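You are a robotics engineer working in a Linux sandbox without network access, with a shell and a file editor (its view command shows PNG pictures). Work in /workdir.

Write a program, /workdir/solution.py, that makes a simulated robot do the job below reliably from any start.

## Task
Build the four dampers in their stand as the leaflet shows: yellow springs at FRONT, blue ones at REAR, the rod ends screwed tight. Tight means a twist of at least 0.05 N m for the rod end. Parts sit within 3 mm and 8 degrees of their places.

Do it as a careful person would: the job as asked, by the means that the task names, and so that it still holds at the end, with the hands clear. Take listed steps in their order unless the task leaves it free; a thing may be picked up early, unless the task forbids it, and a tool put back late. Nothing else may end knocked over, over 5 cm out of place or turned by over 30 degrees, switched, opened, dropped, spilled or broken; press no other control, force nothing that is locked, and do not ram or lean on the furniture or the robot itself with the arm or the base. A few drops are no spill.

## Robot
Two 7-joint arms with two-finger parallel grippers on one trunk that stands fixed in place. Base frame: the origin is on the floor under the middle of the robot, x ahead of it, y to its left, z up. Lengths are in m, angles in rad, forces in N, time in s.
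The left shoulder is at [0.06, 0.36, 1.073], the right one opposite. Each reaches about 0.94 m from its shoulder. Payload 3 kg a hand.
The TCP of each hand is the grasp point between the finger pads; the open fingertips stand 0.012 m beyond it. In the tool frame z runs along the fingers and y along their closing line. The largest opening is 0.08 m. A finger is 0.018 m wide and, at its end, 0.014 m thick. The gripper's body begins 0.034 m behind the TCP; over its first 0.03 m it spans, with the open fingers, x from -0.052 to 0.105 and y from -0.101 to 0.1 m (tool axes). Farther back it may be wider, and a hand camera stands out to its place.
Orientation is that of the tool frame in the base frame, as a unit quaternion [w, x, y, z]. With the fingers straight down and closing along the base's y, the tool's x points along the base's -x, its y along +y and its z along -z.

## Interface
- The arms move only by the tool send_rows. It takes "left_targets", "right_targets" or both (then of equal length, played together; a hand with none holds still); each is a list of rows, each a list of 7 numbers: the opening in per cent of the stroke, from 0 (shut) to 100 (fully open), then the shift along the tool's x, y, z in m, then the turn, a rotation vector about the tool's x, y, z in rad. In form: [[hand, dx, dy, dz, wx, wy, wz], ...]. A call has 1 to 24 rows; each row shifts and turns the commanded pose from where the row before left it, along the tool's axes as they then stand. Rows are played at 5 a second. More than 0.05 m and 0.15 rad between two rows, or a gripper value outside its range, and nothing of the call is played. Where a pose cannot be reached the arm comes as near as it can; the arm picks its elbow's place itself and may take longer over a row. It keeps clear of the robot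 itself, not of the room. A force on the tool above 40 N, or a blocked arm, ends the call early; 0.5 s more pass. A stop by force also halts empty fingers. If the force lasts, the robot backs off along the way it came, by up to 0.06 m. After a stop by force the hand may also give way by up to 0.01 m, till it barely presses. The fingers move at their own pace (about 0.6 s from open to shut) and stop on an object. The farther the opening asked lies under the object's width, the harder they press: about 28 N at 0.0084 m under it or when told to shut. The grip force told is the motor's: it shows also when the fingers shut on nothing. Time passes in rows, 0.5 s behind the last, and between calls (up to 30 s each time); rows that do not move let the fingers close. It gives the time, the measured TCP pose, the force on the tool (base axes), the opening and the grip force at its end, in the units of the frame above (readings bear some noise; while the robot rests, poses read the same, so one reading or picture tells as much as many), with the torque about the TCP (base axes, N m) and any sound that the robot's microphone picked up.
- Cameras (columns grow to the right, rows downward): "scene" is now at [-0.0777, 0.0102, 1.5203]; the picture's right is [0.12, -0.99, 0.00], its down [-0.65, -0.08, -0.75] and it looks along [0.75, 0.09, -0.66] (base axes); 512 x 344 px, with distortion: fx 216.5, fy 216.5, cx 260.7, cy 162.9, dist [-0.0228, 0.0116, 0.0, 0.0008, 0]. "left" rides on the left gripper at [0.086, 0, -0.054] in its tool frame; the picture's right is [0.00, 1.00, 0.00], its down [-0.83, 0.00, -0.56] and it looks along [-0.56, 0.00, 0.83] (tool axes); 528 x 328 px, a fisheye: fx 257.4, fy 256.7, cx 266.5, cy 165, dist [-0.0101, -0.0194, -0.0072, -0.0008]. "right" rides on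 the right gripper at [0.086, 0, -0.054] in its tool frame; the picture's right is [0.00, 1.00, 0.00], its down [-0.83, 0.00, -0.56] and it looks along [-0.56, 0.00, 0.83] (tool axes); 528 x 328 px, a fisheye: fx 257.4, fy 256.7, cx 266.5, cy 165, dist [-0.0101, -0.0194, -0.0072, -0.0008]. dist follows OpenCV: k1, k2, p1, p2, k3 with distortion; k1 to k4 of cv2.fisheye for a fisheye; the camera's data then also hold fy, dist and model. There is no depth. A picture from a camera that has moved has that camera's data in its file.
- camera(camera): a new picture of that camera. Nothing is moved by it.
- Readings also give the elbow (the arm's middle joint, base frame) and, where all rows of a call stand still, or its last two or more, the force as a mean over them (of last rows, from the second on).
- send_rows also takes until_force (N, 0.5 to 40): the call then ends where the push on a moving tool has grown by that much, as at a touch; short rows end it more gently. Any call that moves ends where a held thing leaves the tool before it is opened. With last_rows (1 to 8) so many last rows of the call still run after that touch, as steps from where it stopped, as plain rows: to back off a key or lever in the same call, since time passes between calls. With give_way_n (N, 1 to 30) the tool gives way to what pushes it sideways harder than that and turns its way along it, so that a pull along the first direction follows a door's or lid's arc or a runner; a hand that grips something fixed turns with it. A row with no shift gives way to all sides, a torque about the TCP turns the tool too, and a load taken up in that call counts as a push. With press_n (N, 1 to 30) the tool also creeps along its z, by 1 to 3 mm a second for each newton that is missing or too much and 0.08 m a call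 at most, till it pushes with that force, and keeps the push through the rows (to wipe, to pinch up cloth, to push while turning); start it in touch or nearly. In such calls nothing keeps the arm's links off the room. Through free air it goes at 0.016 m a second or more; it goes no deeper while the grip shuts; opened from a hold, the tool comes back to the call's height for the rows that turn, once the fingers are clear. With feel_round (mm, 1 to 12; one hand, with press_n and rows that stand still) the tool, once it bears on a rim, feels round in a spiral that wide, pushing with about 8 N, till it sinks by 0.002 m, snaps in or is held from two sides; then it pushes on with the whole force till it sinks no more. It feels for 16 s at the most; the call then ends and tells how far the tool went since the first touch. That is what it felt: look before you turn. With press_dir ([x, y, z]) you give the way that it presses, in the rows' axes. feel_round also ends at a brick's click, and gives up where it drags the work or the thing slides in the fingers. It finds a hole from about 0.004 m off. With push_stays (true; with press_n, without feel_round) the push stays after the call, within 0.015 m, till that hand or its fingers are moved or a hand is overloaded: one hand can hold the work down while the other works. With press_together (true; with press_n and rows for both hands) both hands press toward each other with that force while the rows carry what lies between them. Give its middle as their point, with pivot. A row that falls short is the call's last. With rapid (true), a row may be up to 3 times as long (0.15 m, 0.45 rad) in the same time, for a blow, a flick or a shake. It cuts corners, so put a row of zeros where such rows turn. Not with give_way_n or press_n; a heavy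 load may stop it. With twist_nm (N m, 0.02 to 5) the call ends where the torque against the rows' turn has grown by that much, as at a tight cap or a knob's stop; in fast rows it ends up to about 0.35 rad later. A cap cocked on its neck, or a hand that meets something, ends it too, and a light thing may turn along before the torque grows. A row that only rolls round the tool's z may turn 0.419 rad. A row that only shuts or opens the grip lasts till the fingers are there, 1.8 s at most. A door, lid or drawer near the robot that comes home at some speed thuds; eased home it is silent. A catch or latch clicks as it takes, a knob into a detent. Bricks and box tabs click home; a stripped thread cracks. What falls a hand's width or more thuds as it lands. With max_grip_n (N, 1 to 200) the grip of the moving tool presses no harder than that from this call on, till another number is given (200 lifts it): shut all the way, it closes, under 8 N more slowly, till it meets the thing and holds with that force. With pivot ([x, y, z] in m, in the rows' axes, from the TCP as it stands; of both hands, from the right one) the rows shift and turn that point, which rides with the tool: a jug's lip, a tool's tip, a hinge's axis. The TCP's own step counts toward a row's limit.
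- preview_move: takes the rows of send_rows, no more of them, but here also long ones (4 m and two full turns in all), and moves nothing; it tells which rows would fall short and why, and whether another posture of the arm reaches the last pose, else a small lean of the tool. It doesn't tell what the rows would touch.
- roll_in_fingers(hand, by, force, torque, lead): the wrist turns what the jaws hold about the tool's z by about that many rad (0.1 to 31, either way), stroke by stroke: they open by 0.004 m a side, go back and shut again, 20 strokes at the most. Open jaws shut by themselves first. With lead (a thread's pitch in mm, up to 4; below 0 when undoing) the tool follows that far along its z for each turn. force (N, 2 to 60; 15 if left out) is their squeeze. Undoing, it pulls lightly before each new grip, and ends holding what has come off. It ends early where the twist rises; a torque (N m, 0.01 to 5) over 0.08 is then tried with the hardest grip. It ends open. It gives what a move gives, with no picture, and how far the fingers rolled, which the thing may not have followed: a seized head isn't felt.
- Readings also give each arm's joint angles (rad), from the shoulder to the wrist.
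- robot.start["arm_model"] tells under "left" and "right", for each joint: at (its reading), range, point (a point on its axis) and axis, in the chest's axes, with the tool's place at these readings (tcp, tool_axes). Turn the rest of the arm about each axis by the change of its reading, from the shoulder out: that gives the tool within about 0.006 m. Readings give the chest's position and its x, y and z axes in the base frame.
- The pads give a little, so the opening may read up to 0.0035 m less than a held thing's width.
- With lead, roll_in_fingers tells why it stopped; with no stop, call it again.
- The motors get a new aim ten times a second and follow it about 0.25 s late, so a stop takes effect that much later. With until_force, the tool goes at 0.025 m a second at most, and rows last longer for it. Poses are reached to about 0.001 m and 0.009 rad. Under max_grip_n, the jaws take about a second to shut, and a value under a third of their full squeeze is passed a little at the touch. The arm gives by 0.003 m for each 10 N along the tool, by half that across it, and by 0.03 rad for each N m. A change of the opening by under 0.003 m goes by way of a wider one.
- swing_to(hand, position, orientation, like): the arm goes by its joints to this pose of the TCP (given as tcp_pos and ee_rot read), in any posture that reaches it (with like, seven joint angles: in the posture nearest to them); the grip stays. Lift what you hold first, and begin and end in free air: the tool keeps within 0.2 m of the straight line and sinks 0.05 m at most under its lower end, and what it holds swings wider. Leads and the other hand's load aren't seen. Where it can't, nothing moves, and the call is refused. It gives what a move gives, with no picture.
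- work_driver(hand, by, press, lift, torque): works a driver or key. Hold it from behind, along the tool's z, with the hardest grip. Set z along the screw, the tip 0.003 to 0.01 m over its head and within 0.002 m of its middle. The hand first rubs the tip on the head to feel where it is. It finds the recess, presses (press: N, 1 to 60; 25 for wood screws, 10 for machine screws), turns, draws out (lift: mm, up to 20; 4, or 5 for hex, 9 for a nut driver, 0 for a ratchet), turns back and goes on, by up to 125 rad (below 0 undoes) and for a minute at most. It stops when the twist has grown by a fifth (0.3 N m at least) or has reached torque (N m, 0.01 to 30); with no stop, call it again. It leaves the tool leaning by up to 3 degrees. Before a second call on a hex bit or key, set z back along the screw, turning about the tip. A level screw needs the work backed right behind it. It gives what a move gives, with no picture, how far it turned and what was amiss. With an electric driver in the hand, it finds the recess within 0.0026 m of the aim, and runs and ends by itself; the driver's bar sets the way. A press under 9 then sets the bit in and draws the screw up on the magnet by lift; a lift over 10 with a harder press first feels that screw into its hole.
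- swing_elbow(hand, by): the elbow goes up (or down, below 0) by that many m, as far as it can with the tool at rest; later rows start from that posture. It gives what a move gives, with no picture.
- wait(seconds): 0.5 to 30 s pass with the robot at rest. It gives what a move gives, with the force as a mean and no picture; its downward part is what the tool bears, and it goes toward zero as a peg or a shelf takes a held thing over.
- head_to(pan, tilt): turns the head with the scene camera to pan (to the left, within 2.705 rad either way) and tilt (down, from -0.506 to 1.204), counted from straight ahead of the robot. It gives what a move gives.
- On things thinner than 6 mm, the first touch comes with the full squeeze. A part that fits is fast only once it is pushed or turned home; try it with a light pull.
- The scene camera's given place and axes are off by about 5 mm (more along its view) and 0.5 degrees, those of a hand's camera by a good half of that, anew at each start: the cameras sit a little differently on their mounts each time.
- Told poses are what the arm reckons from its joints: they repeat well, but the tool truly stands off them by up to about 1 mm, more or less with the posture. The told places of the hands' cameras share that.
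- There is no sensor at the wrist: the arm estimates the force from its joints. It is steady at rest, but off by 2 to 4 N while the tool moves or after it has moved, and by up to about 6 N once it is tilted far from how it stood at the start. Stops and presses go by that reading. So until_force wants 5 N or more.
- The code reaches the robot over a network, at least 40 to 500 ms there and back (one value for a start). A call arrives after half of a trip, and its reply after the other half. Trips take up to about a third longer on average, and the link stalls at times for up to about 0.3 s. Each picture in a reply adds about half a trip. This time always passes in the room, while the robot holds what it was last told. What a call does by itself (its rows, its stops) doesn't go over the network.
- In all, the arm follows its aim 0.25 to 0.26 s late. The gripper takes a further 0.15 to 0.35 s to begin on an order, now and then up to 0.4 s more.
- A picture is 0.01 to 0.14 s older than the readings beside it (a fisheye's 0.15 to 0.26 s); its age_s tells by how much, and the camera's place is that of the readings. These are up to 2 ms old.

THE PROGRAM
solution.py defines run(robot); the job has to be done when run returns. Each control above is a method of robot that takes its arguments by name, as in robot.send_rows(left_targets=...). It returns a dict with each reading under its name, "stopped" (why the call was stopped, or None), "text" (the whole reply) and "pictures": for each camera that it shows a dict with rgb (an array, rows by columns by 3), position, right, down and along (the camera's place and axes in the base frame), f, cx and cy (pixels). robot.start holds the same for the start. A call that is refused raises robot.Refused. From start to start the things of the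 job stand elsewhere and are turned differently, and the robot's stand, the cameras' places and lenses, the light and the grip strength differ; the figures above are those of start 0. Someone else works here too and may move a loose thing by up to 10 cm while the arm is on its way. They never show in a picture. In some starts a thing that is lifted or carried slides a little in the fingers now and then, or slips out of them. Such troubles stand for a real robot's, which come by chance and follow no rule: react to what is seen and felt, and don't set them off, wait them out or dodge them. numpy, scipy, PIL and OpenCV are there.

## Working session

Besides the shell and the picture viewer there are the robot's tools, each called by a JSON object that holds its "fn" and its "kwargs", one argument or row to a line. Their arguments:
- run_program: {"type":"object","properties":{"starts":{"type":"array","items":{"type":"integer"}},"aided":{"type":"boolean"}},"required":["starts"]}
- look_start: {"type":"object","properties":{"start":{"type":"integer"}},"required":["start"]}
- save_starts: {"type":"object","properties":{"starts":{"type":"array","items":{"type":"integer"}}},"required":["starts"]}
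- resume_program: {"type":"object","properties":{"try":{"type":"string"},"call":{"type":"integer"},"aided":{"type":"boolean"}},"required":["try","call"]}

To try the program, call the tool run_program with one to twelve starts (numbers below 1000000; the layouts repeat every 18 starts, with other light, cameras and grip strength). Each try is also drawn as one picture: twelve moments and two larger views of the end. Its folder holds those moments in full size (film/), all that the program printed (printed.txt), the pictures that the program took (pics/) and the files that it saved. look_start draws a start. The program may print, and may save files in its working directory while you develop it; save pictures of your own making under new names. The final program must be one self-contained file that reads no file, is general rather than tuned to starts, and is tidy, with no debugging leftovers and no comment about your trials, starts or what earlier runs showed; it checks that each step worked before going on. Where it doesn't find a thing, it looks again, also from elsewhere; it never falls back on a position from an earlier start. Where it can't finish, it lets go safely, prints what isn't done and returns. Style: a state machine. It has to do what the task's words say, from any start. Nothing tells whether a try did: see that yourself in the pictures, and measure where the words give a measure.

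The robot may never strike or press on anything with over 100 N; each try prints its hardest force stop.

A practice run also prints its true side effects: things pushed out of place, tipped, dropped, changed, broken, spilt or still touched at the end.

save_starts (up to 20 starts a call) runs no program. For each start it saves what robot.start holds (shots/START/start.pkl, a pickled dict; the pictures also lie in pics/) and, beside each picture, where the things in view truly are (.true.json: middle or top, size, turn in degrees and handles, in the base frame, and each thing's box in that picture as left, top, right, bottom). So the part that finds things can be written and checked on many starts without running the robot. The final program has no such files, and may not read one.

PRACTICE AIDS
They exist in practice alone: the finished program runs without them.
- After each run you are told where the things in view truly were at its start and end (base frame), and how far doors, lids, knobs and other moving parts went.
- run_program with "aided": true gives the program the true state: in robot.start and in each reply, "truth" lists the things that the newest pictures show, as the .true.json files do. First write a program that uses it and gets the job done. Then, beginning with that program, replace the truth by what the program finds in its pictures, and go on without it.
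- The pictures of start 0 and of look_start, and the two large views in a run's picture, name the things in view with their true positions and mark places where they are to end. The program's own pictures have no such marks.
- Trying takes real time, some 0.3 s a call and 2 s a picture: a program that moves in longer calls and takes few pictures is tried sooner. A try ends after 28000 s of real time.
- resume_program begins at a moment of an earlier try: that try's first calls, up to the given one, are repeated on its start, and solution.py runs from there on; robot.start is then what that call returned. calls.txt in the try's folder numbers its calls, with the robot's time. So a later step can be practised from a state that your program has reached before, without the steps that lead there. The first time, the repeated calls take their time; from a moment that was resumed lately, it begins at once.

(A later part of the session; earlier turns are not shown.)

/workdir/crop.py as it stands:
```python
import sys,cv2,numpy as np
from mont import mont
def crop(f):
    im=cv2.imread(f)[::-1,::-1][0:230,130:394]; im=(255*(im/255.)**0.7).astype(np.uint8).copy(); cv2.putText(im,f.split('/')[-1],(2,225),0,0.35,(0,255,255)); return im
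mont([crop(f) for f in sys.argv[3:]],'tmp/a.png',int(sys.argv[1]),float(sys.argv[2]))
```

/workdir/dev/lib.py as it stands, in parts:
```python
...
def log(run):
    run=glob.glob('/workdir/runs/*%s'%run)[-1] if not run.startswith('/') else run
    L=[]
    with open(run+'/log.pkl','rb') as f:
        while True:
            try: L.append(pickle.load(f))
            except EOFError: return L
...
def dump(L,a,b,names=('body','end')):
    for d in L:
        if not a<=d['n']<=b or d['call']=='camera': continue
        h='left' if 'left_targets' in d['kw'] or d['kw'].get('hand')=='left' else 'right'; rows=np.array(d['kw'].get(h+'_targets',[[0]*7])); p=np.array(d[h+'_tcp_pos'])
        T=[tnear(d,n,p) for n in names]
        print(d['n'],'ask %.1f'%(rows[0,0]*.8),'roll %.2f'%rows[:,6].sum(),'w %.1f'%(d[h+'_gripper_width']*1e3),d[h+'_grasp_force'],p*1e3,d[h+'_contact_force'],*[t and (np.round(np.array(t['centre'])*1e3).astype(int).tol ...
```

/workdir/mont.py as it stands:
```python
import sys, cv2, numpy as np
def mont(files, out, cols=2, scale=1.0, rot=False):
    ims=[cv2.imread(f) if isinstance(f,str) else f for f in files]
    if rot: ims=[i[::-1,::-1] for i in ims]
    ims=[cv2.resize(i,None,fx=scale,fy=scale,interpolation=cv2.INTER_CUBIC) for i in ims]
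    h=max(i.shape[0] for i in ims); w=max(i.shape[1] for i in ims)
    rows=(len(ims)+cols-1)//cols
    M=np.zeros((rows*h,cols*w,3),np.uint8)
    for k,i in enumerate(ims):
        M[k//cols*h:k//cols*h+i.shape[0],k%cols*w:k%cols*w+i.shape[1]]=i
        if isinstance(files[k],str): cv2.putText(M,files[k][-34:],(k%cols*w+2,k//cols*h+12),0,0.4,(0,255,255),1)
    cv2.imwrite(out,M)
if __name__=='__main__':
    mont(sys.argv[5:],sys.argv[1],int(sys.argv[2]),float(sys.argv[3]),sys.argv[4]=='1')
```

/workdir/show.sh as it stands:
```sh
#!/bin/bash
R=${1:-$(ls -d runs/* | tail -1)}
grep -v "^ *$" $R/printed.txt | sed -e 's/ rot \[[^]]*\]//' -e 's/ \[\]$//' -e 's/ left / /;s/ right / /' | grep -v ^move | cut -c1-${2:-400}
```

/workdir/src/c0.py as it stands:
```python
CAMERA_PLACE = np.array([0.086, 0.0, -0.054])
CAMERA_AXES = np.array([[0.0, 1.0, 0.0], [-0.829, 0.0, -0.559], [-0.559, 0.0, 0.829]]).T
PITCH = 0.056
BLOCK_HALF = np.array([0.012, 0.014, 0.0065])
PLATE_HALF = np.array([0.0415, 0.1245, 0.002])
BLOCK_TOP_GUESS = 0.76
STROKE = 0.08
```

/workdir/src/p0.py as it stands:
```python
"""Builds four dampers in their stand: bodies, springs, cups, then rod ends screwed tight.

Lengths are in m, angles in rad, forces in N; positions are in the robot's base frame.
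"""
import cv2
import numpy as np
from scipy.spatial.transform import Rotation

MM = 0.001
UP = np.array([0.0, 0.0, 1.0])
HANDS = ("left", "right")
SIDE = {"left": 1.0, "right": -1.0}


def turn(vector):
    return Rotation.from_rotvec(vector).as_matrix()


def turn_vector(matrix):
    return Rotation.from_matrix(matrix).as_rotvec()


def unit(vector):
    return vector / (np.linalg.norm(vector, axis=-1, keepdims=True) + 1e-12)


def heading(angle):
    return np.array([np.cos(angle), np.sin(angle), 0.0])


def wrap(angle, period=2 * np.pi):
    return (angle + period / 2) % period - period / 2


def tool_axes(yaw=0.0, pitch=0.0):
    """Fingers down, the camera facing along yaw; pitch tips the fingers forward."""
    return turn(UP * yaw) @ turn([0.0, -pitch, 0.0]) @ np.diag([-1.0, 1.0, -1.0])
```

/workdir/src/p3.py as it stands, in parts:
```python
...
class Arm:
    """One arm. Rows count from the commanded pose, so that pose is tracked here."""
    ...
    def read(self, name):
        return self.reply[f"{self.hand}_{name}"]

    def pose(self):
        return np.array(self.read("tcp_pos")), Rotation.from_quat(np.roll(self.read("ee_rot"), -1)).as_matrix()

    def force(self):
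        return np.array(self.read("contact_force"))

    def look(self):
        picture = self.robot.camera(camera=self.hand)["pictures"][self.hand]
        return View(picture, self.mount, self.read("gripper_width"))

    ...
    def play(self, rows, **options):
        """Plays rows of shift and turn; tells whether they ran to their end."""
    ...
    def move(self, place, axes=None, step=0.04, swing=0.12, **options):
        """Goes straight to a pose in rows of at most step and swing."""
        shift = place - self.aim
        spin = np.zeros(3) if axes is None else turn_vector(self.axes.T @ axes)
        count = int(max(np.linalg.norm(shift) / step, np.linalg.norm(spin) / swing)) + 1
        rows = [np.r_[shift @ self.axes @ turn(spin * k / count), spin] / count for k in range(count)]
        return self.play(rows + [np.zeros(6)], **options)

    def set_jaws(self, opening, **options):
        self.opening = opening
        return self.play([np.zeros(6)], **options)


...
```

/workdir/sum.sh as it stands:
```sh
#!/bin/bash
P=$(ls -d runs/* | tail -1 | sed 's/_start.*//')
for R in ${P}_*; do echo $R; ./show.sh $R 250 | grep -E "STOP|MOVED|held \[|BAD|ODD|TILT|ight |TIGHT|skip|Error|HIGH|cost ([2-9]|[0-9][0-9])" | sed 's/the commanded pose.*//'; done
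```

```bash
cd /workdir; ./sum.sh
```

```text
runs/024_start1
   HIGH 6.8 48
   HIGH 4.5 51
   HIGH 4.8 54
   HIGH 3.9 57
   HIGH 3.3 60
   HIGH 1.9 63
   HIGH 1.8 66
   HIGH 1.6 69
   STOP 117 carry body 0 stopped in row 5 (left hand): the held thing the tool; 
   held [([0, 0, 17], 0, 0.017), ([1, 1, 47], 0, 0.0096), ([1, 1, 137], 0, 0.0096), ([28, -48, 133], 0, 0.0096), ([28, -48, 41], 0, 0.0096), ([28, -48, 19], 0, 0.0096)] 0.2 dF [-1.1  0.7  0.6]
   placed [  0.1 -56.1  -0.6] 0 BAD
   STOP 136 carry spring 1 stopped in row 1 (left hand): the held thing the tool; 
   held [([0, 0, 15], 1, 0.0232), ([0, 0, 15], 1, 0.0232), ([28, -33, 152], 0, 0.0174), ([28, -32, 152], 0, 0.0174), ([108, 139, 116], 0, 0.0174), ([108, 140, 42], 0, 0.018)] 1.6 dF [ 0.4 -0.6  1.9]
   placed [-109.   139.9  -26.1] 0 BAD
   placed [  0.1  -0.1 -18.1] 0 BAD
   held [([5, -1, 9], 0, 0.0242), ([5, 0, 9], 0, 0.0242), ([4, 0, 9], 0, 0.0239), ([4, 0, 9], 0, 0.0239), ([4, 0, 9], 0, 0.0239), ([3, 0, 9], 0, 0.0239)] 20.5 dF [ 2.3  0.3 -1.9]
   placed [  0.6   0.1 -18.2] 0 BAD
   placed [ 0.4 -0.9 -9.2] 0 BAD
   placed [  0.6   0.1 -22.2] 0 BAD
   ODD 441 0.0109 1.1 [0.1 0.4 0.5]
tight 3 call 335 41.9 15.0 0.0133 [ 0.765 -0.049  0.852] 0
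   STOP 447 screw 3 stopped in row 2 (right hand): the held thing the tool; 
   TILT 534 13
tight 1 call 540 39.4 25.1 0.0081 [0.766 0.062 0.852] 0
skip 0
runs/024_start2
   HIGH 1.9 48
   STOP 79 carry body 1 stopped in row 5 (left hand): the held thing the tool; 
   held [([3, 0, 18], 1, 0.0168), ([10, 2, 48], 0, 0.0099), ([28, 3, 134], 0, 0.0099), ([9, -52, 134], 0, 0.0099), ([-10, -52, 45], 0, 0.0099), ([-14, -52, 23], 0, 0.0099)] 0.1 dF [ 1.3 -0.2  0.6]
   placed [ -0.1 -55.1  -0.5] 0 BAD
   placed [  0.9  -0.1 -18. ] 0 BAD
   placed [  1.2  -0.9 -18.1] 0 BAD
   HIGH 2.4 239
   HIGH 2.5 242
   HIGH 2.3 245
   HIGH 2.3 248
   placed [  0.2   0.1 -22.1] 0 BAD
   held [([-1, 0, 8], 4, 0.0088), ([-1, 0, 7], 4, 0.0088), ([-1, 0, 8], 4, 0.0088), ([-1, 1, 8], 4, 0.0088), ([0, 0, 8], 3, 0.0088), ([-1, 0, 8], 5, 0.0088)] 23.5 dF [0.2 1.3 0.8]
tight 3 call 326 12.3 24.5 0.0082 [ 0.764 -0.05   0.855] 0
tight 2 call 370 40.7 7.7 0.0119 [0.765 0.006 0.852] 1
   STOP 478 screw 2 stopped in row 2 (left hand): the held thing the tool; 
skip 1
tight 0 call 491 41.1 8.9 0.0126 [0.765 0.118 0.852] 1
   STOP 597 screw 0 stopped in row 3 (left hand): the held thing the tool; 
runs/024_start7
   HIGH 1.7 185
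   HIGH 1.6 239
   held [([4, -1, 10], 5, 0.0089), ([5, 0, 10], 4, 0.0089), ([4, 0, 10], 4, 0.0089), ([5, -1, 10], 4, 0.0087), ([5, 0, 10], 4, 0.0087), ([5, 0, 10], 4, 0.0087)] 18.0 dF [0.8 0.7 5.1]
   HIGH 3.1 259
   held [([4, -1, 10], 4, 0.0089), ([4, -1, 9], 4, 0.0089), ([4, -1, 10], 5, 0.0089), ([4, -1, 10], 4, 0.0089), ([4, 0, 9], 4, 0.0087), ([4, -1, 9], 4, 0.0087)] 18.0 dF [ 1.2 -0.8  4.7]
   HIGH 2.7 279
   HIGH 2.5 282
   HIGH 2.6 285
   HIGH 2.8 288
   HIGH 2.7 291
   HIGH 2.6 294
   HIGH 2.6 297
   HIGH 2.6 300
   placed [ 0.6 55.2 -0.1] 0 BAD
   held [([1, 0, 9], 0, 0.0087), ([1, 0, 9], 0, 0.0087), ([1, 0, 9], 0, 0.0087), ([1, 0, 8], 0, 0.0087), ([2, -1, 8], 0, 0.0087), ([1, 0, 9], 6, 0.0087)] 18.2 dF [-0.2  0.4  0.5]
   HIGH 3.1 337
   HIGH 2.9 340
   HIGH 3.0 343
   HIGH 3.0 346
   HIGH 3.1 349
   HIGH 2.8 352
   HIGH 3.1 355
tight 3 call 365 22.2 24.5 0.0082 [ 0.764 -0.049  0.854] 0
   TILT 447 17
skip 1
   TILT 472 11
runs/024_start9
   ODD 430 0.0132 21.9 [-0.5  1.6  0.6]
tight 3 call 311 41.1 22.3 0.0132 [ 0.766 -0.049  0.852] 0
   TILT 441 15
   STOP 446 screw 2 stopped in row 13 (left hand): the force on the tool passed its limit at 40 N (the readings are from after the stop) (hand on the other arm); 
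   STOP 447 screw 2 stopped in row 2 (left hand): the force on the tool passed its limit at 40 N (the readings are from after the stop); 
   STOP 449 screw 2 stopped in row 6 (left hand): the force on the tool passed its limit at 40 N (the readings are from after the stop) (hand on the other arm); 
   STOP 455 screw 2 stopped in row 8 (left hand): the force on the tool passed its limit at 52 N (the readings are from after the stop) (hand on the other arm); 
   STOP 456 screw 2 stopped in row 6 (left hand): the force on the tool passed its limit at 54 N (the readings are from after the stop) (hand on the other arm); 
   STOP 458 screw 2 stopped in row 4 (right hand): the force on the tool passed its limit at 40 N (the readings are from after the stop) (hand on the other arm); 
   STOP 459 screw 2 stopped in row 3 (right hand): the force on the tool passed its limit at 40 N (the readings are from after the stop); 
   STOP 463 screw 2 stopped in row 6 (left hand): the force on the tool passed its limit at 59 N (the readings are from after the stop) (hand on the other arm); 
   STOP 464 screw 2 stopped in row 5 (left hand): the force on the tool passed its limit at 56 N (the readings are from after the stop) (hand on the other arm); 
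   STOP 466 screw 2 stopped in row 4 (right hand): the force on the tool passed its limit at 45 N (the readings are from after the stop) (hand on the other arm); 
   STOP 467 screw 2 stopped in row 3 (right hand): the force on the tool passed its limit at 40 N (the readings are from after the stop); 
   STOP 471 screw 2 stopped in row 7 (right hand): the force on the tool passed its limit at 54 N (the readings are from after the stop) (hand on the other arm); 
   STOP 472 screw 2 stopped in row 7 (left hand): the force on the tool passed its limit at 42 N (the readings are from after the stop) (hand on the other arm); 
   STOP 479 screw 2 stopped in row 7 (right hand): the force on the tool passed its limit at 40 N (the readings are from after the stop); 
   ODD 481 0.0133 20.0 [-12.7   1.2   2.7]
tight 2 call 448 12.2 20.9 0.0133 [0.769 0.012 0.856] 4
   STOP 485 screw 2 stopped in row 2 (left hand): the force on the tool passed its limit at 47 N (the readings are from after the stop) (hand on the other arm); 
   STOP 488 screw 2 stopped in row 2 (right hand): the force on the tool passed its limit at 44 N (the readings are from after the stop) (hand on the other arm); 
   TILT 492 7
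tight 1 call 498 40.8 10.1 0.0113 [0.766 0.063 0.852] 1
   STOP 600 screw 1 stopped in row 2 (left hand): the held thing the tool; 
   ODD 610 0.0091 0.0 [0.1 0.6 0.5]
tight 0 call 608 41.0 10.6 0.0115 [0.765 0.12  0.852] 1
   STOP 711 screw 0 stopped in row 2 (left hand): the held thing the tool; 
```

```bash
cd /workdir && python3 - <<'EOF'
exec(open('/workdir/dev/lib.py').read())
L=log('024_start9'); dump(L,423,446); print([d['right_joint angles'] for d in L if d['n'] in(310,350,400,444,445)])
L=log('024_start1'); print(); dump(L,528,534); print(); dump(L,42,51,('body',))
L=log('024_start7'); print(); dump(L,441,447); print(); dump(L,466,472)
for run in sorted(glob.glob('/workdir/runs/02[34]*')):
    L=[d for d in log(run) if d['tag'].startswith('screw') and d['call']=='send_rows']; since=0; o=[]
    for d in L:
        h='left' if 'left_targets' in d['kw'] else 'right'; ask=d['kw'][h+'_targets'][0][0]*.8
        if ask>11: since=0; continue
        w,f=d[h+'_gripper_width']*1e3,d[h+'_grasp_force']
        if f>4.5*max(w-10,0)+5 or (w>12 and f<2): o.append((d['n'],since,round(w,1),f))
        since+=1
    print(run[-10:],o)
EOF
```

```text
423 ask 10.0 roll 0.00 w 10.6 4.2 [765.2 -49.8 862.7] [-0.8, 1.4, 2.0] ([765, -49, 798], -96.0, 0) ([765, -49, 852], 137.0, 0) 
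424 ask 10.0 roll 0.15 w 11.1 6.9 [765.1 -49.5 862.8] [-0.5, 1.9, 0.7] ([765, -49, 798], -98.0, 0) ([765, -49, 852], 133.0, 0) 
425 ask 10.0 roll -0.12 w 10.6 4.7 [765.1 -49.6 862.7] [-2.0, 1.9, 1.1] ([765, -49, 798], -96.0, 0) ([765, -49, 852], 135.0, 0) 
426 ask 20.0 roll 0.00 w 19.6 0.0 [765.1 -49.6 862.7] [-2.1, 1.5, 1.4] ([765, -49, 797], -95.0, 0) ([765, -49, 852], 136.0, 0) 
427 ask 20.0 roll -3.17 w 19.6 0.0 [764.4 -49.3 862.8] [-0.8, -0.2, 0.5] ([765, -49, 797], -95.0, 0) ([765, -49, 852], 136.0, 0) 
428 ask 20.0 roll -2.79 w 19.6 0.0 [764.2 -50.4 862.9] [-0.7, 1.2, 0.4] ([765, -49, 797], -94.0, 0) ([765, -49, 852], 138.0, 0) 
429 ask 20.0 roll -0.35 w 19.6 0.1 [764.9 -51.1 862.9] [-1.1, 1.0, 0.7] ([765, -49, 797], -94.0, 0) ([765, -49, 852], 138.0, 0) 
430 ask 10.0 roll 0.00 w 13.2 21.9 [764.9 -51.  862.8] [-0.5, 1.6, 0.6] ([765, -49, 798], -94.0, 0) ([766, -49, 852], 138.0, 0) 
431 ask 10.0 roll 0.15 w 13.2 22.3 [764.7 -50.9 862.8] [-1.3, 1.4, 1.0] ([765, -49, 798], -98.0, 0) ([766, -49, 852], 129.0, 0) 
432 ask 10.0 roll -0.15 w 13.2 22.2 [764.8 -50.9 862.8] [-1.5, 1.8, -1.8] ([765, -49, 798], -90.0, 0) ([765, -49, 852], 137.0, 0) 
433 ask 10.0 roll -0.15 w 13.2 22.9 [764.8 -50.8 862.8] [-1.0, 1.1, -0.2] ([765, -49, 798], -89.0, 1) ([765, -49, 852], 138.0, 1) 
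434 ask 10.0 roll -0.15 w 13.2 21.9 [764.7 -52.1 862.6] [-0.4, 0.3, 0.9] ([765, -50, 798], -89.0, 0) ([765, -50, 852], 138.0, 0) 
435 ask 10.0 roll -0.15 w 13.2 22.3 [764.7 -53.  863.1] [-0.5, 1.1, 0.0] ([765, -50, 798], -89.0, 1) ([765, -51, 852], 138.0, 1) 
436 ask 10.0 roll -0.15 w 13.2 22.0 [765.  -54.1 862.9] [-1.4, 1.6, 0.1] ([765, -51, 798], -89.0, 1) ([765, -52, 852], 138.0, 1) 
437 ask 10.0 roll -0.15 w 13.2 22.1 [764.7 -55.3 862.9] [-2.0, 1.6, 0.1] ([765, -51, 798], -89.0, 2) ([766, -53, 852], 138.0, 2) 
438 ask 10.0 roll -0.15 w 13.2 22.5 [764.9 -56.1 863.2] [-1.9, 2.4, -0.5] ([766, -52, 798], -89.0, 3) ([766, -54, 852], 138.0, 3) 
439 ask 10.0 roll -0.15 w 13.2 22.7 [764.6 -58.1 863.2] [-2.3, 1.6, -0.8] ([765, -52, 798], -89.0, 4) ([765, -56, 852], 138.0, 4) 
440 ask 10.0 roll -0.12 w 13.2 22.1 [764.6 -58.  863.2] [-1.7, 1.9, -1.3] ([765, -52, 798], -89.0, 4) ([765, -56, 852], 138.0, 4) 
441 ask 20.0 roll 0.00 w 20.2 0.1 [764.6 -58.  863.2] [-0.3, 1.0, -1.3] ([765, -60, 799], -90.0, 15) ([765, -74, 852], 138.0, 15) 
442 ask 20.0 roll 0.00 w 20.2 0.1 [765.3 -48.7 892.6] [-1.5, 1.4, -0.2] ([765, -60, 799], -90.0, 15) ([765, -74, 852], 138.0, 15) 
444 ask 20.0 roll 0.00 w 20.2 0.0 [766.2 -52.1 903.4] [-1.3, 1.8, 1.3] ([765, -60, 799], -90.0, 15) ([765, -74, 852], 138.0, 15) 
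445 ask 20.0 roll -1.80 w 20.2 0.0 [765.1 -54.9 904.4] [-0.8, 0.5, 1.1] ([765, -60, 799], -90.0, 15) ([765, -74, 852], 138.0, 15) 
446 ask 22.0 roll -0.00 w 22.0 0.1 [714.1  93.4 941.7] [-1.2, 0.2, 0.1] ([766, 119, 797], -90.0, 0) ([766, 119, 856], -160.0, 0) STOP
[[0.391, 0.927, 0.038, 1.11, -0.037, 1.107, 0.433], [0.204, 0.995, 0.346, 1.105, -0.328, 1.091, -1.429], [0.204, 0.997, 0.344, 1.108, -0.328, 1.087, -1.435], [-0.209, 1.513, 1.58, 1.04, -1.534, 1.602, -3.641], [-0.223, 1.511, 1.58, 1.059, -1.531, 1.602, -3.646]]

528 ask 20.0 roll -0.00 w 19.5 0.1 [765.4   5.9 864.3] [-0.5, 0.3, 0.4] ([765, 7, 797], -95.0, 0) ([765, 7, 853], -112.0, 0) 
529 ask 10.0 roll 0.00 w 9.3 1.3 [765.4   5.9 864.3] [-0.7, 0.2, 0.3] ([765, 7, 798], -95.0, 0) ([765, 7, 853], -112.0, 0) 
530 ask 10.0 roll 1.10 w 9.3 1.2 [765.2   6.1 864.3] [0.5, -0.1, 0.0] ([765, 6, 798], -95.0, 1) ([766, 6, 853], -168.0, 1) 
531 ask 10.0 roll 1.10 w 9.3 1.1 [765.    6.3 864.2] [-1.2, 0.5, 0.9] ([765, 6, 798], -95.0, 1) ([765, 5, 853], 128.0, 1) 
532 ask 10.0 roll 1.09 w 9.3 1.2 [765.1   6.  864.2] [0.3, 1.2, 0.0] ([765, 6, 798], -95.0, 1) ([764, 5, 853], 66.0, 1) 
533 ask 10.0 roll -0.12 w 9.3 0.2 [765.7   5.6 864. ] [0.1, 1.4, -0.1] ([765, 6, 798], -89.0, 1) ([765, 5, 853], 72.0, 1) 
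534 ask 20.0 roll 0.00 w 20.1 0.2 [765.8   5.7 864. ] [0.3, 1.4, -0.2] ([767, 16, 799], -90.0, 13) ([770, 28, 853], 73.0, 13) 

42 ask 9.0 roll 0.00 w 17.0 24.6 [836.6 321.2 842.6] [-0.4, 0.5, 1.4] ([837, 321, 824], -107.0, 0) 
43 ask 9.0 roll 0.00 w 17.0 25.7 [836.4 321.3 930.1] [0.5, 1.0, 0.7] ([837, 321, 912], -107.0, 0) 
44 ask 9.0 roll -0.14 w 17.0 25.6 [765.5 -49.9 929.4] [-0.9, 1.9, 0.4] ([766, -50, 911], -100.0, 0) 
45 ask 9.0 roll -0.00 w 17.0 25.1 [765.9 -50.4 838.4] [0.7, 1.8, 0.7] ([767, -51, 820], -99.0, 0) 
47 ask 9.0 roll 0.00 w 17.0 25.2 [766.3 -50.4 823.5] [0.0, 2.4, 10.3] ([767, -50, 805], -98.0, 3) 
49 ask 9.0 roll 0.00 w 17.0 25.5 [765.7 -49.7 822.5] [0.0, 1.1, -0.9] ([766, -50, 804], -98.0, 1) 
50 ask 9.0 roll 0.00 w 17.0 25.8 [765.7 -49.6 822.8] [-0.6, 1.3, -1.1] ([766, -50, 804], -98.0, 2) 
51 ask 9.0 roll 0.00 w 17.0 25.0 [766.8 -49.9 821.2] [0.2, 0.9, 6.4] ([767, -50, 803], -98.0, 3) 

441 ask 20.0 roll -0.00 w 19.6 0.0 [765.3   7.  866.8] [-0.6, -0.2, -0.3] ([765, 7, 797], -95.0, 0) ([765, 7, 856], -112.0, 0) 
442 ask 10.0 roll 0.00 w 9.3 0.8 [765.4   6.8 867.6] [-1.6, 0.8, 0.6] ([765, 7, 798], -95.0, 0) ([765, 7, 856], -112.0, 0) 
443 ask 10.0 roll 1.10 w 9.5 0.7 [764.7   6.4 868. ] [-2.0, -0.2, -0.3] ([765, 6, 798], -95.0, 1) ([765, 5, 856], -167.0, 1) 
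444 ask 10.0 roll 1.10 w 9.5 1.5 [764.7   6.3 868.2] [-1.9, 0.4, 0.4] ([765, 6, 798], -95.0, 2) ([764, 4, 856], 129.0, 2) 
445 ask 10.0 roll 1.09 w 9.3 0.8 [765.    7.3 868. ] [-1.4, -0.4, 0.1] ([764, 6, 798], -95.0, 2) ([763, 5, 856], 66.0, 2) 
446 ask 10.0 roll -0.12 w 9.3 1.1 [764.9   6.8 867.9] [-1.8, -0.5, -1.3] ([764, 6, 798], -89.0, 2) ([763, 4, 855], 72.0, 2) 
447 ask 20.0 roll 0.00 w 20.3 0.1 [764.9   7.  867.9] [-1.8, -0.6, -1.5] ([762, -5, 799], -90.0, 17) ([759, -22, 855], 71.0, 17) 

466 ask 20.0 roll 0.00 w 19.6 0.2 [765.  119.3 867.6] [1.0, 0.6, -0.3] ([765, 119, 797], -95.0, 0) ([765, 119, 856], -102.0, 0) 
467 ask 10.0 roll 0.00 w 9.3 0.8 [765.  119.4 867.6] [-0.1, 0.4, -0.1] ([765, 119, 798], -95.0, 0) ([765, 119, 856], -102.0, 0) 
468 ask 10.0 roll 1.10 w 9.3 1.0 [765.4 119.7 867.9] [-1.4, -1.6, 1.5] ([765, 119, 798], -95.0, 1) ([766, 119, 856], -160.0, 1) 
469 ask 10.0 roll 1.10 w 9.5 0.5 [765.4 119.  867.6] [-1.7, -1.9, 0.4] ([765, 118, 798], -95.0, 1) ([765, 117, 856], 137.0, 1) 
470 ask 10.0 roll 1.09 w 9.3 0.7 [765.3 119.7 867.5] [-1.9, 1.0, 0.5] ([765, 118, 798], -95.0, 1) ([764, 117, 855], 74.0, 1) 
471 ask 10.0 roll -0.12 w 9.3 0.5 [765.3 119.  867.5] [-0.5, 0.8, 0.9] ([764, 118, 798], -89.0, 1) ([764, 117, 855], 80.0, 1) 
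472 ask 20.0 roll 0.00 w 20.3 0.1 [765.3 119.1 867.6] [-1.7, 1.1, 2.2] ([766, 127, 799], -90.0, 11) ([767, 139, 856], 80.0, 11) 
023_start3 [(335, 2, 8.7, 7.4), (349, 1, 8.4, 19.9), (409, 1, 8.4, 20.0), (420, 1, 8.4, 20.3)]
023_start4 [(355, 1, 14.0, 0.0)]
023_start5 [(403, 0, 12.9, 0.1), (431, 0, 18.4, 0.0), (495, 1, 17.7, 1.3), (532, 0, 17.3, 0.0), (691, 1, 16.5, 0.0)]
023_start6 [(492, 1, 8.3, 19.7)]
023_start7 [(370, 2, 13.3, 0.0)]
023_start8 [(362, 1, 22.3, 0.0), (380, 1, 8.2, 30.4)]
024_start1 [(447, 6, 25.1, 0.1), (582, 1, 13.0, 0.1), (638, 1, 8.1, 25.1)]
024_start2 [(360, 1, 8.2, 24.5), (478, 11, 8.3, 34.8)]
024_start7 [(423, 1, 8.2, 24.5)]
024_start9 [(430, 0, 13.2, 21.9), (431, 1, 13.2, 22.3), (432, 2, 13.2, 22.2), (433, 3, 13.2, 22.9), (434, 4, 13.2, 21.9), (435, 5, 13.2, 22.3), (436, 6, 13.2, 22.0), (437, 7, 13.2, 22.1), (438, 8, 13.2, 22.5), (439, 9, 13.2, 22.7), (440, 10, 13.2, 22.1), (481, 0, 13.3, 20.0), (482, 1, 13.3, 20.9), (483, 2, 13.3, 20.5), (484, 3, 13.3, 20.8), (485, 4, 13.2, 20.5), (486, 5, 13.2, 20.7), (487, 6, 13.0, 20.0), (488, 7, 12.6, 18.7), (489, 8, 12.3, 17.5), (490, 9, 11.9, 14.4), (491, 10, 12.2, 15.1), (711, 5, 16.9, 0.0)]
```

```bash
cd /workdir && cat > dev/x0.py <<'EOF'
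import pickle
def tn(r,name,p): return min([t for t in r['truth'] if name in t['name']],key=lambda t:np.linalg.norm(np.array(t['centre'])-p),default=None)
def tr(a,tag='',names=('body','end')):
    p=a.pose()[0]
    print(tag,'t %.2f w %.1f'%(a.reply['time'],a.read('gripper_width')*1e3),a.read('grasp_force'),np.round(p*1e3,1),a.force(),*[t and (np.round(np.array(t['centre'])*1e3).astype(int).tolist(),t['yaw'],t['tilt']) for t in [tn(a.reply,n,p) for n in names]],'STOP' if a.reply['stopped'] else '')
EOF
cat > dev/x1.py <<'EOF'
def run(robot):
    a=Arm(robot,'left'); a.opening=0.01; tr(a); a.look()
    a.opening=0.02; a.play([[0,0,0.0001,0,0,0]]); tr(a,'open')
    for k in range(3):
        r=robot.preview_move(left_targets=[[25.,0,0,0,0,0,0]]); print(list(r)[:30],[(t['centre'],t['tilt']) for t in [tn(r,'end',a.aim)]] if 'truth' in r else '')
    a.look(); a.play([np.zeros(6)]); tr(a)
    a.move(a.aim+UP*0.08); a.move(a.aim,tool_axes(-0.4))
    for k in range(60):
        o=[]
        a.set_jaws(0.01); o.append(a.read('gripper_width'))
        for j in range(3): a.play([[0,0,0,0,0,0.2*(-1)**k]]); o.append(a.read('gripper_width'))
        a.set_jaws(0.02); o.append(a.read('gripper_width'))
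        print(np.round(np.array(o)*1e3,1),end=' ')
    print(' '*3000)
EOF
cat > mk.sh <<'EOF'
#!/bin/bash
cd /workdir; cat src/p0.py src/c0.py src/p1.py $(ls src/p2.py 2>/dev/null) src/p3.py "$@" > solution.py; python3 -c "import ast;ast.parse(open('solution.py').read())"
EOF
chmod +x mk.sh; ./mk.sh dev/x0.py dev/x1.py
```

```text
(no output)
```

{"fn": "resume_program", "kwargs": {
  "try": "024_start1",
  "call": 533,
  "aided": true
}}

```text
start 1: the program ran to its end; ended at 1263 s after 309 calls; force stops 0; side effects: none; picture: runs/025_start1/film.png
truly, at the start (base frame, m): damper body middle [0.837, 0.321, 0.793], turned -98.0 degrees; damper spring middle [0.734, 0.309, 0.778], turned -126.0 degrees; spring cup middle [0.824, -0.196, 0.758], turned -72.0 degrees; damper body middle [0.831, 0.277, 0.793], turned -98.0 degrees; damper spring middle [0.682, 0.237, 0.778], turned -126.0 degrees; spring cup middle [0.837, -0.238, 0.758], turned -72.0 degrees; damper body middle [0.825, 0.234, 0.793], turned -98.0 degrees; damper spring middle [0.656, 0.202, 0.778], turned -126.0 degrees; spring cup middle [0.851, -0.28, 0.758], turned -72.0 degrees; damper body middle [0.82, 0.19, 0.793], turned -98.0 degrees; damper spring middle [0.708, 0.273, 0.778], turned -126.0 degrees; spring cup middle [0.864, -0.322, 0.758], turned -72.0 degrees; rod end middle [0.782, -0.209, 0.765], turned -72.0 degrees; rod end middle [0.795, -0.251, 0.765], turned -72.0 degrees; rod end middle [0.809, -0.293, 0.765], turned -72.0 degrees; rod end middle [0.822, -0.335, 0.765], turned -72.0 degrees
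truly, at the end (base frame, m): damper body middle [0.765, -0.049, 0.797], turned -95.0 degrees; damper spring middle [0.779, 0.284, 0.752], turned -5.0 degrees; spring cup middle [0.765, 0.063, 0.823], turned -70.0 degrees; damper body middle [0.765, 0.006, 0.797], turned -89.0 degrees; damper spring middle [0.765, 0.118, 0.786], turned -130.0 degrees; spring cup middle [0.765, 0.119, 0.814], turned -24.0 degrees; damper body middle [0.765, 0.063, 0.797], turned -90.0 degrees; damper spring middle [0.765, -0.049, 0.804], turned -120.0 degrees; spring cup middle [0.765, 0.006, 0.832], turned -45.0 degrees; damper body middle [0.819, 0.191, 0.793], turned -102.0 degrees; damper spring middle [0.764, 0.006, 0.804], turned -125.0 degrees; spring cup middle [0.765, -0.049, 0.832], turned -41.0 degrees; rod end middle [0.765, 0.119, 0.834], turned 20.0 degrees; rod end middle [0.765, 0.063, 0.856], turned 0.0 degrees; rod end middle [0.765, 0.006, 0.852], turned 72.0 degrees; rod end middle [0.765, -0.049, 0.852], turned -71.0 degrees
```

```bash
cd /workdir && ./show.sh "" 2400; R=$(ls -d runs/* | tail -1); python3 crop.py 2 2.5 $(ls $R/pics/*.png | tail -2)
```

```text
 t 891.10 w 9.3 0.7 [765.5   5.5 864.3] [ 0.1  1.4 -0.1] ([765, 6, 798], -89.0, 1) ([765, 5, 853], 72.0, 1) 
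open t 893.10 w 20.1 0.0 [765.5   5.6 864.3] [ 0.1  1.3 -0.1] ([765, 6, 797], -89.0, 0) ([765, 6, 852], 72.0, 0) 
['stopped', 'text', 'every row is in reach', 'truth', 'pictures'] [([0.765, 0.006, 0.852], 0)]
['stopped', 'text', 'every row is in reach', 'truth', 'pictures'] [([0.765, 0.006, 0.852], 0)]
['stopped', 'text', 'every row is in reach', 'truth', 'pictures'] [([0.765, 0.006, 0.852], 0)]
 t 895.90 w 20.1 0.0 [765.6   5.6 864.3] [ 0.4  1.6 -0.2] ([765, 6, 797], -89.0, 0) ([765, 6, 852], 72.0, 0) 
[10.2 10.2 10.2 10.2 20.1] [10.2 10.2 10.2 10.2 20.1] [10.2 10.2 10.2 10.2 20.1] [10.2 10.2 10.2 10.2 20.1] [10.2 10.2 10.2 10.2 20.1] [10.2 10.2 10.2 10.2 20.1] [10.2 10.2 10.2 10.2 20.1] [10.2 10.2 10.2 10.2 20.1] [10.2 10.2 10.2 10.2 20.1] [10.2 10.2 10.2 10.2 20.1] [10.2 10.2 10.2 10.2 20.1] [10.2 10.2 10.2 10.2 20.1] [10.2 10.2 10.2 10.2 20.1] [10.2 10.2 10.2 10.2 20.1] [10.2 10.2 10.2 10.2 20.1] [10.2 10.2 10.2 10.2 20.1] [10.2 10.2 10.2 10.2 20.1] [10.2 10.2 10.2 10.2 20.1] [10.2 10.2 10.2 10.2 20.1] [10.2 10.2 10.2 10.2 20.1] [10.2 10.2 10.2 10.2 20.1] [10.2 10.2 10.2 10.2 20.1] [10.2 10.2 10.2 10.2 20.1] [10.2 10.2 10.2 10.2 20.1] [10.2 10.2 10.2 10.2 20.1] [10.2 10.2 10.2 10.2 20.1] [10.2 10.2 10.2 10.2 20.1] [10.2 10.2 10.2 10.2 20.1] [10.2 10.2 10.2 10.2 20.1] [10.2 10.2 10.2 10.2 20.1] [10.2 10.2 10.2 10.2 20.1] [10.2 10.2 10.2 10.2 20.1] [10.2 10.2 10.2 10.2 20.1] [10.2 10.2 10.2 10.2 20.1] [10.2 10.2 10.2 10.2 20.1] [10.2 10.2 10.2 10.2 20.1] [10.2 10.2 10.2 10.2 20.1] [10.2 10.2 10.2 10.2 20.1] [10.2 10.2 10.2 10.2 20.1] [10.2 10.2 10.2 10.2 20.1] [10.2 10.2 10.2 10.2 20.1] [10.2 10.2 10.2 10.2 20.1] [10.2 10.2 10.2 10.2 20.1] [10.2 10.2 10.2 10.2 20.1] [10.2 10.2 10.2 10.2 20.1] [10.2 10.2 10.2 10.2 20.1] [10.2 10.2 10.2 10.2 20.1] [10.2 10.2 10.2 10.2 20.1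] [10.2 10.2 10.2 10.2 20.1] [10.2 10.2 10.2 10.2 20.1] [10.2 10.2 10.2 10.2 20.1] [10.2 10.2 10.2 10.2 20.1] [10.2 10.2 10.2 10.2 20.1] [10.2 10.2 10.2 10.2 20.1] [10.2 10.2 10.2 10.2 20.1] [10.2 10.2 10.2 10.2 20.1] [10.2 10.2 10.2 10.2 20.1] [10.2 10.2 10.2 10.2 20.1] [10.2 10.2 10.2 10.2 20.1] [10.2 10.2 10.2 10.2 20.1]                                                                                                                                                                                                                                                                                                                                                                                                                                                                                                                                                                                                                                                                                                                                                                                                             
```

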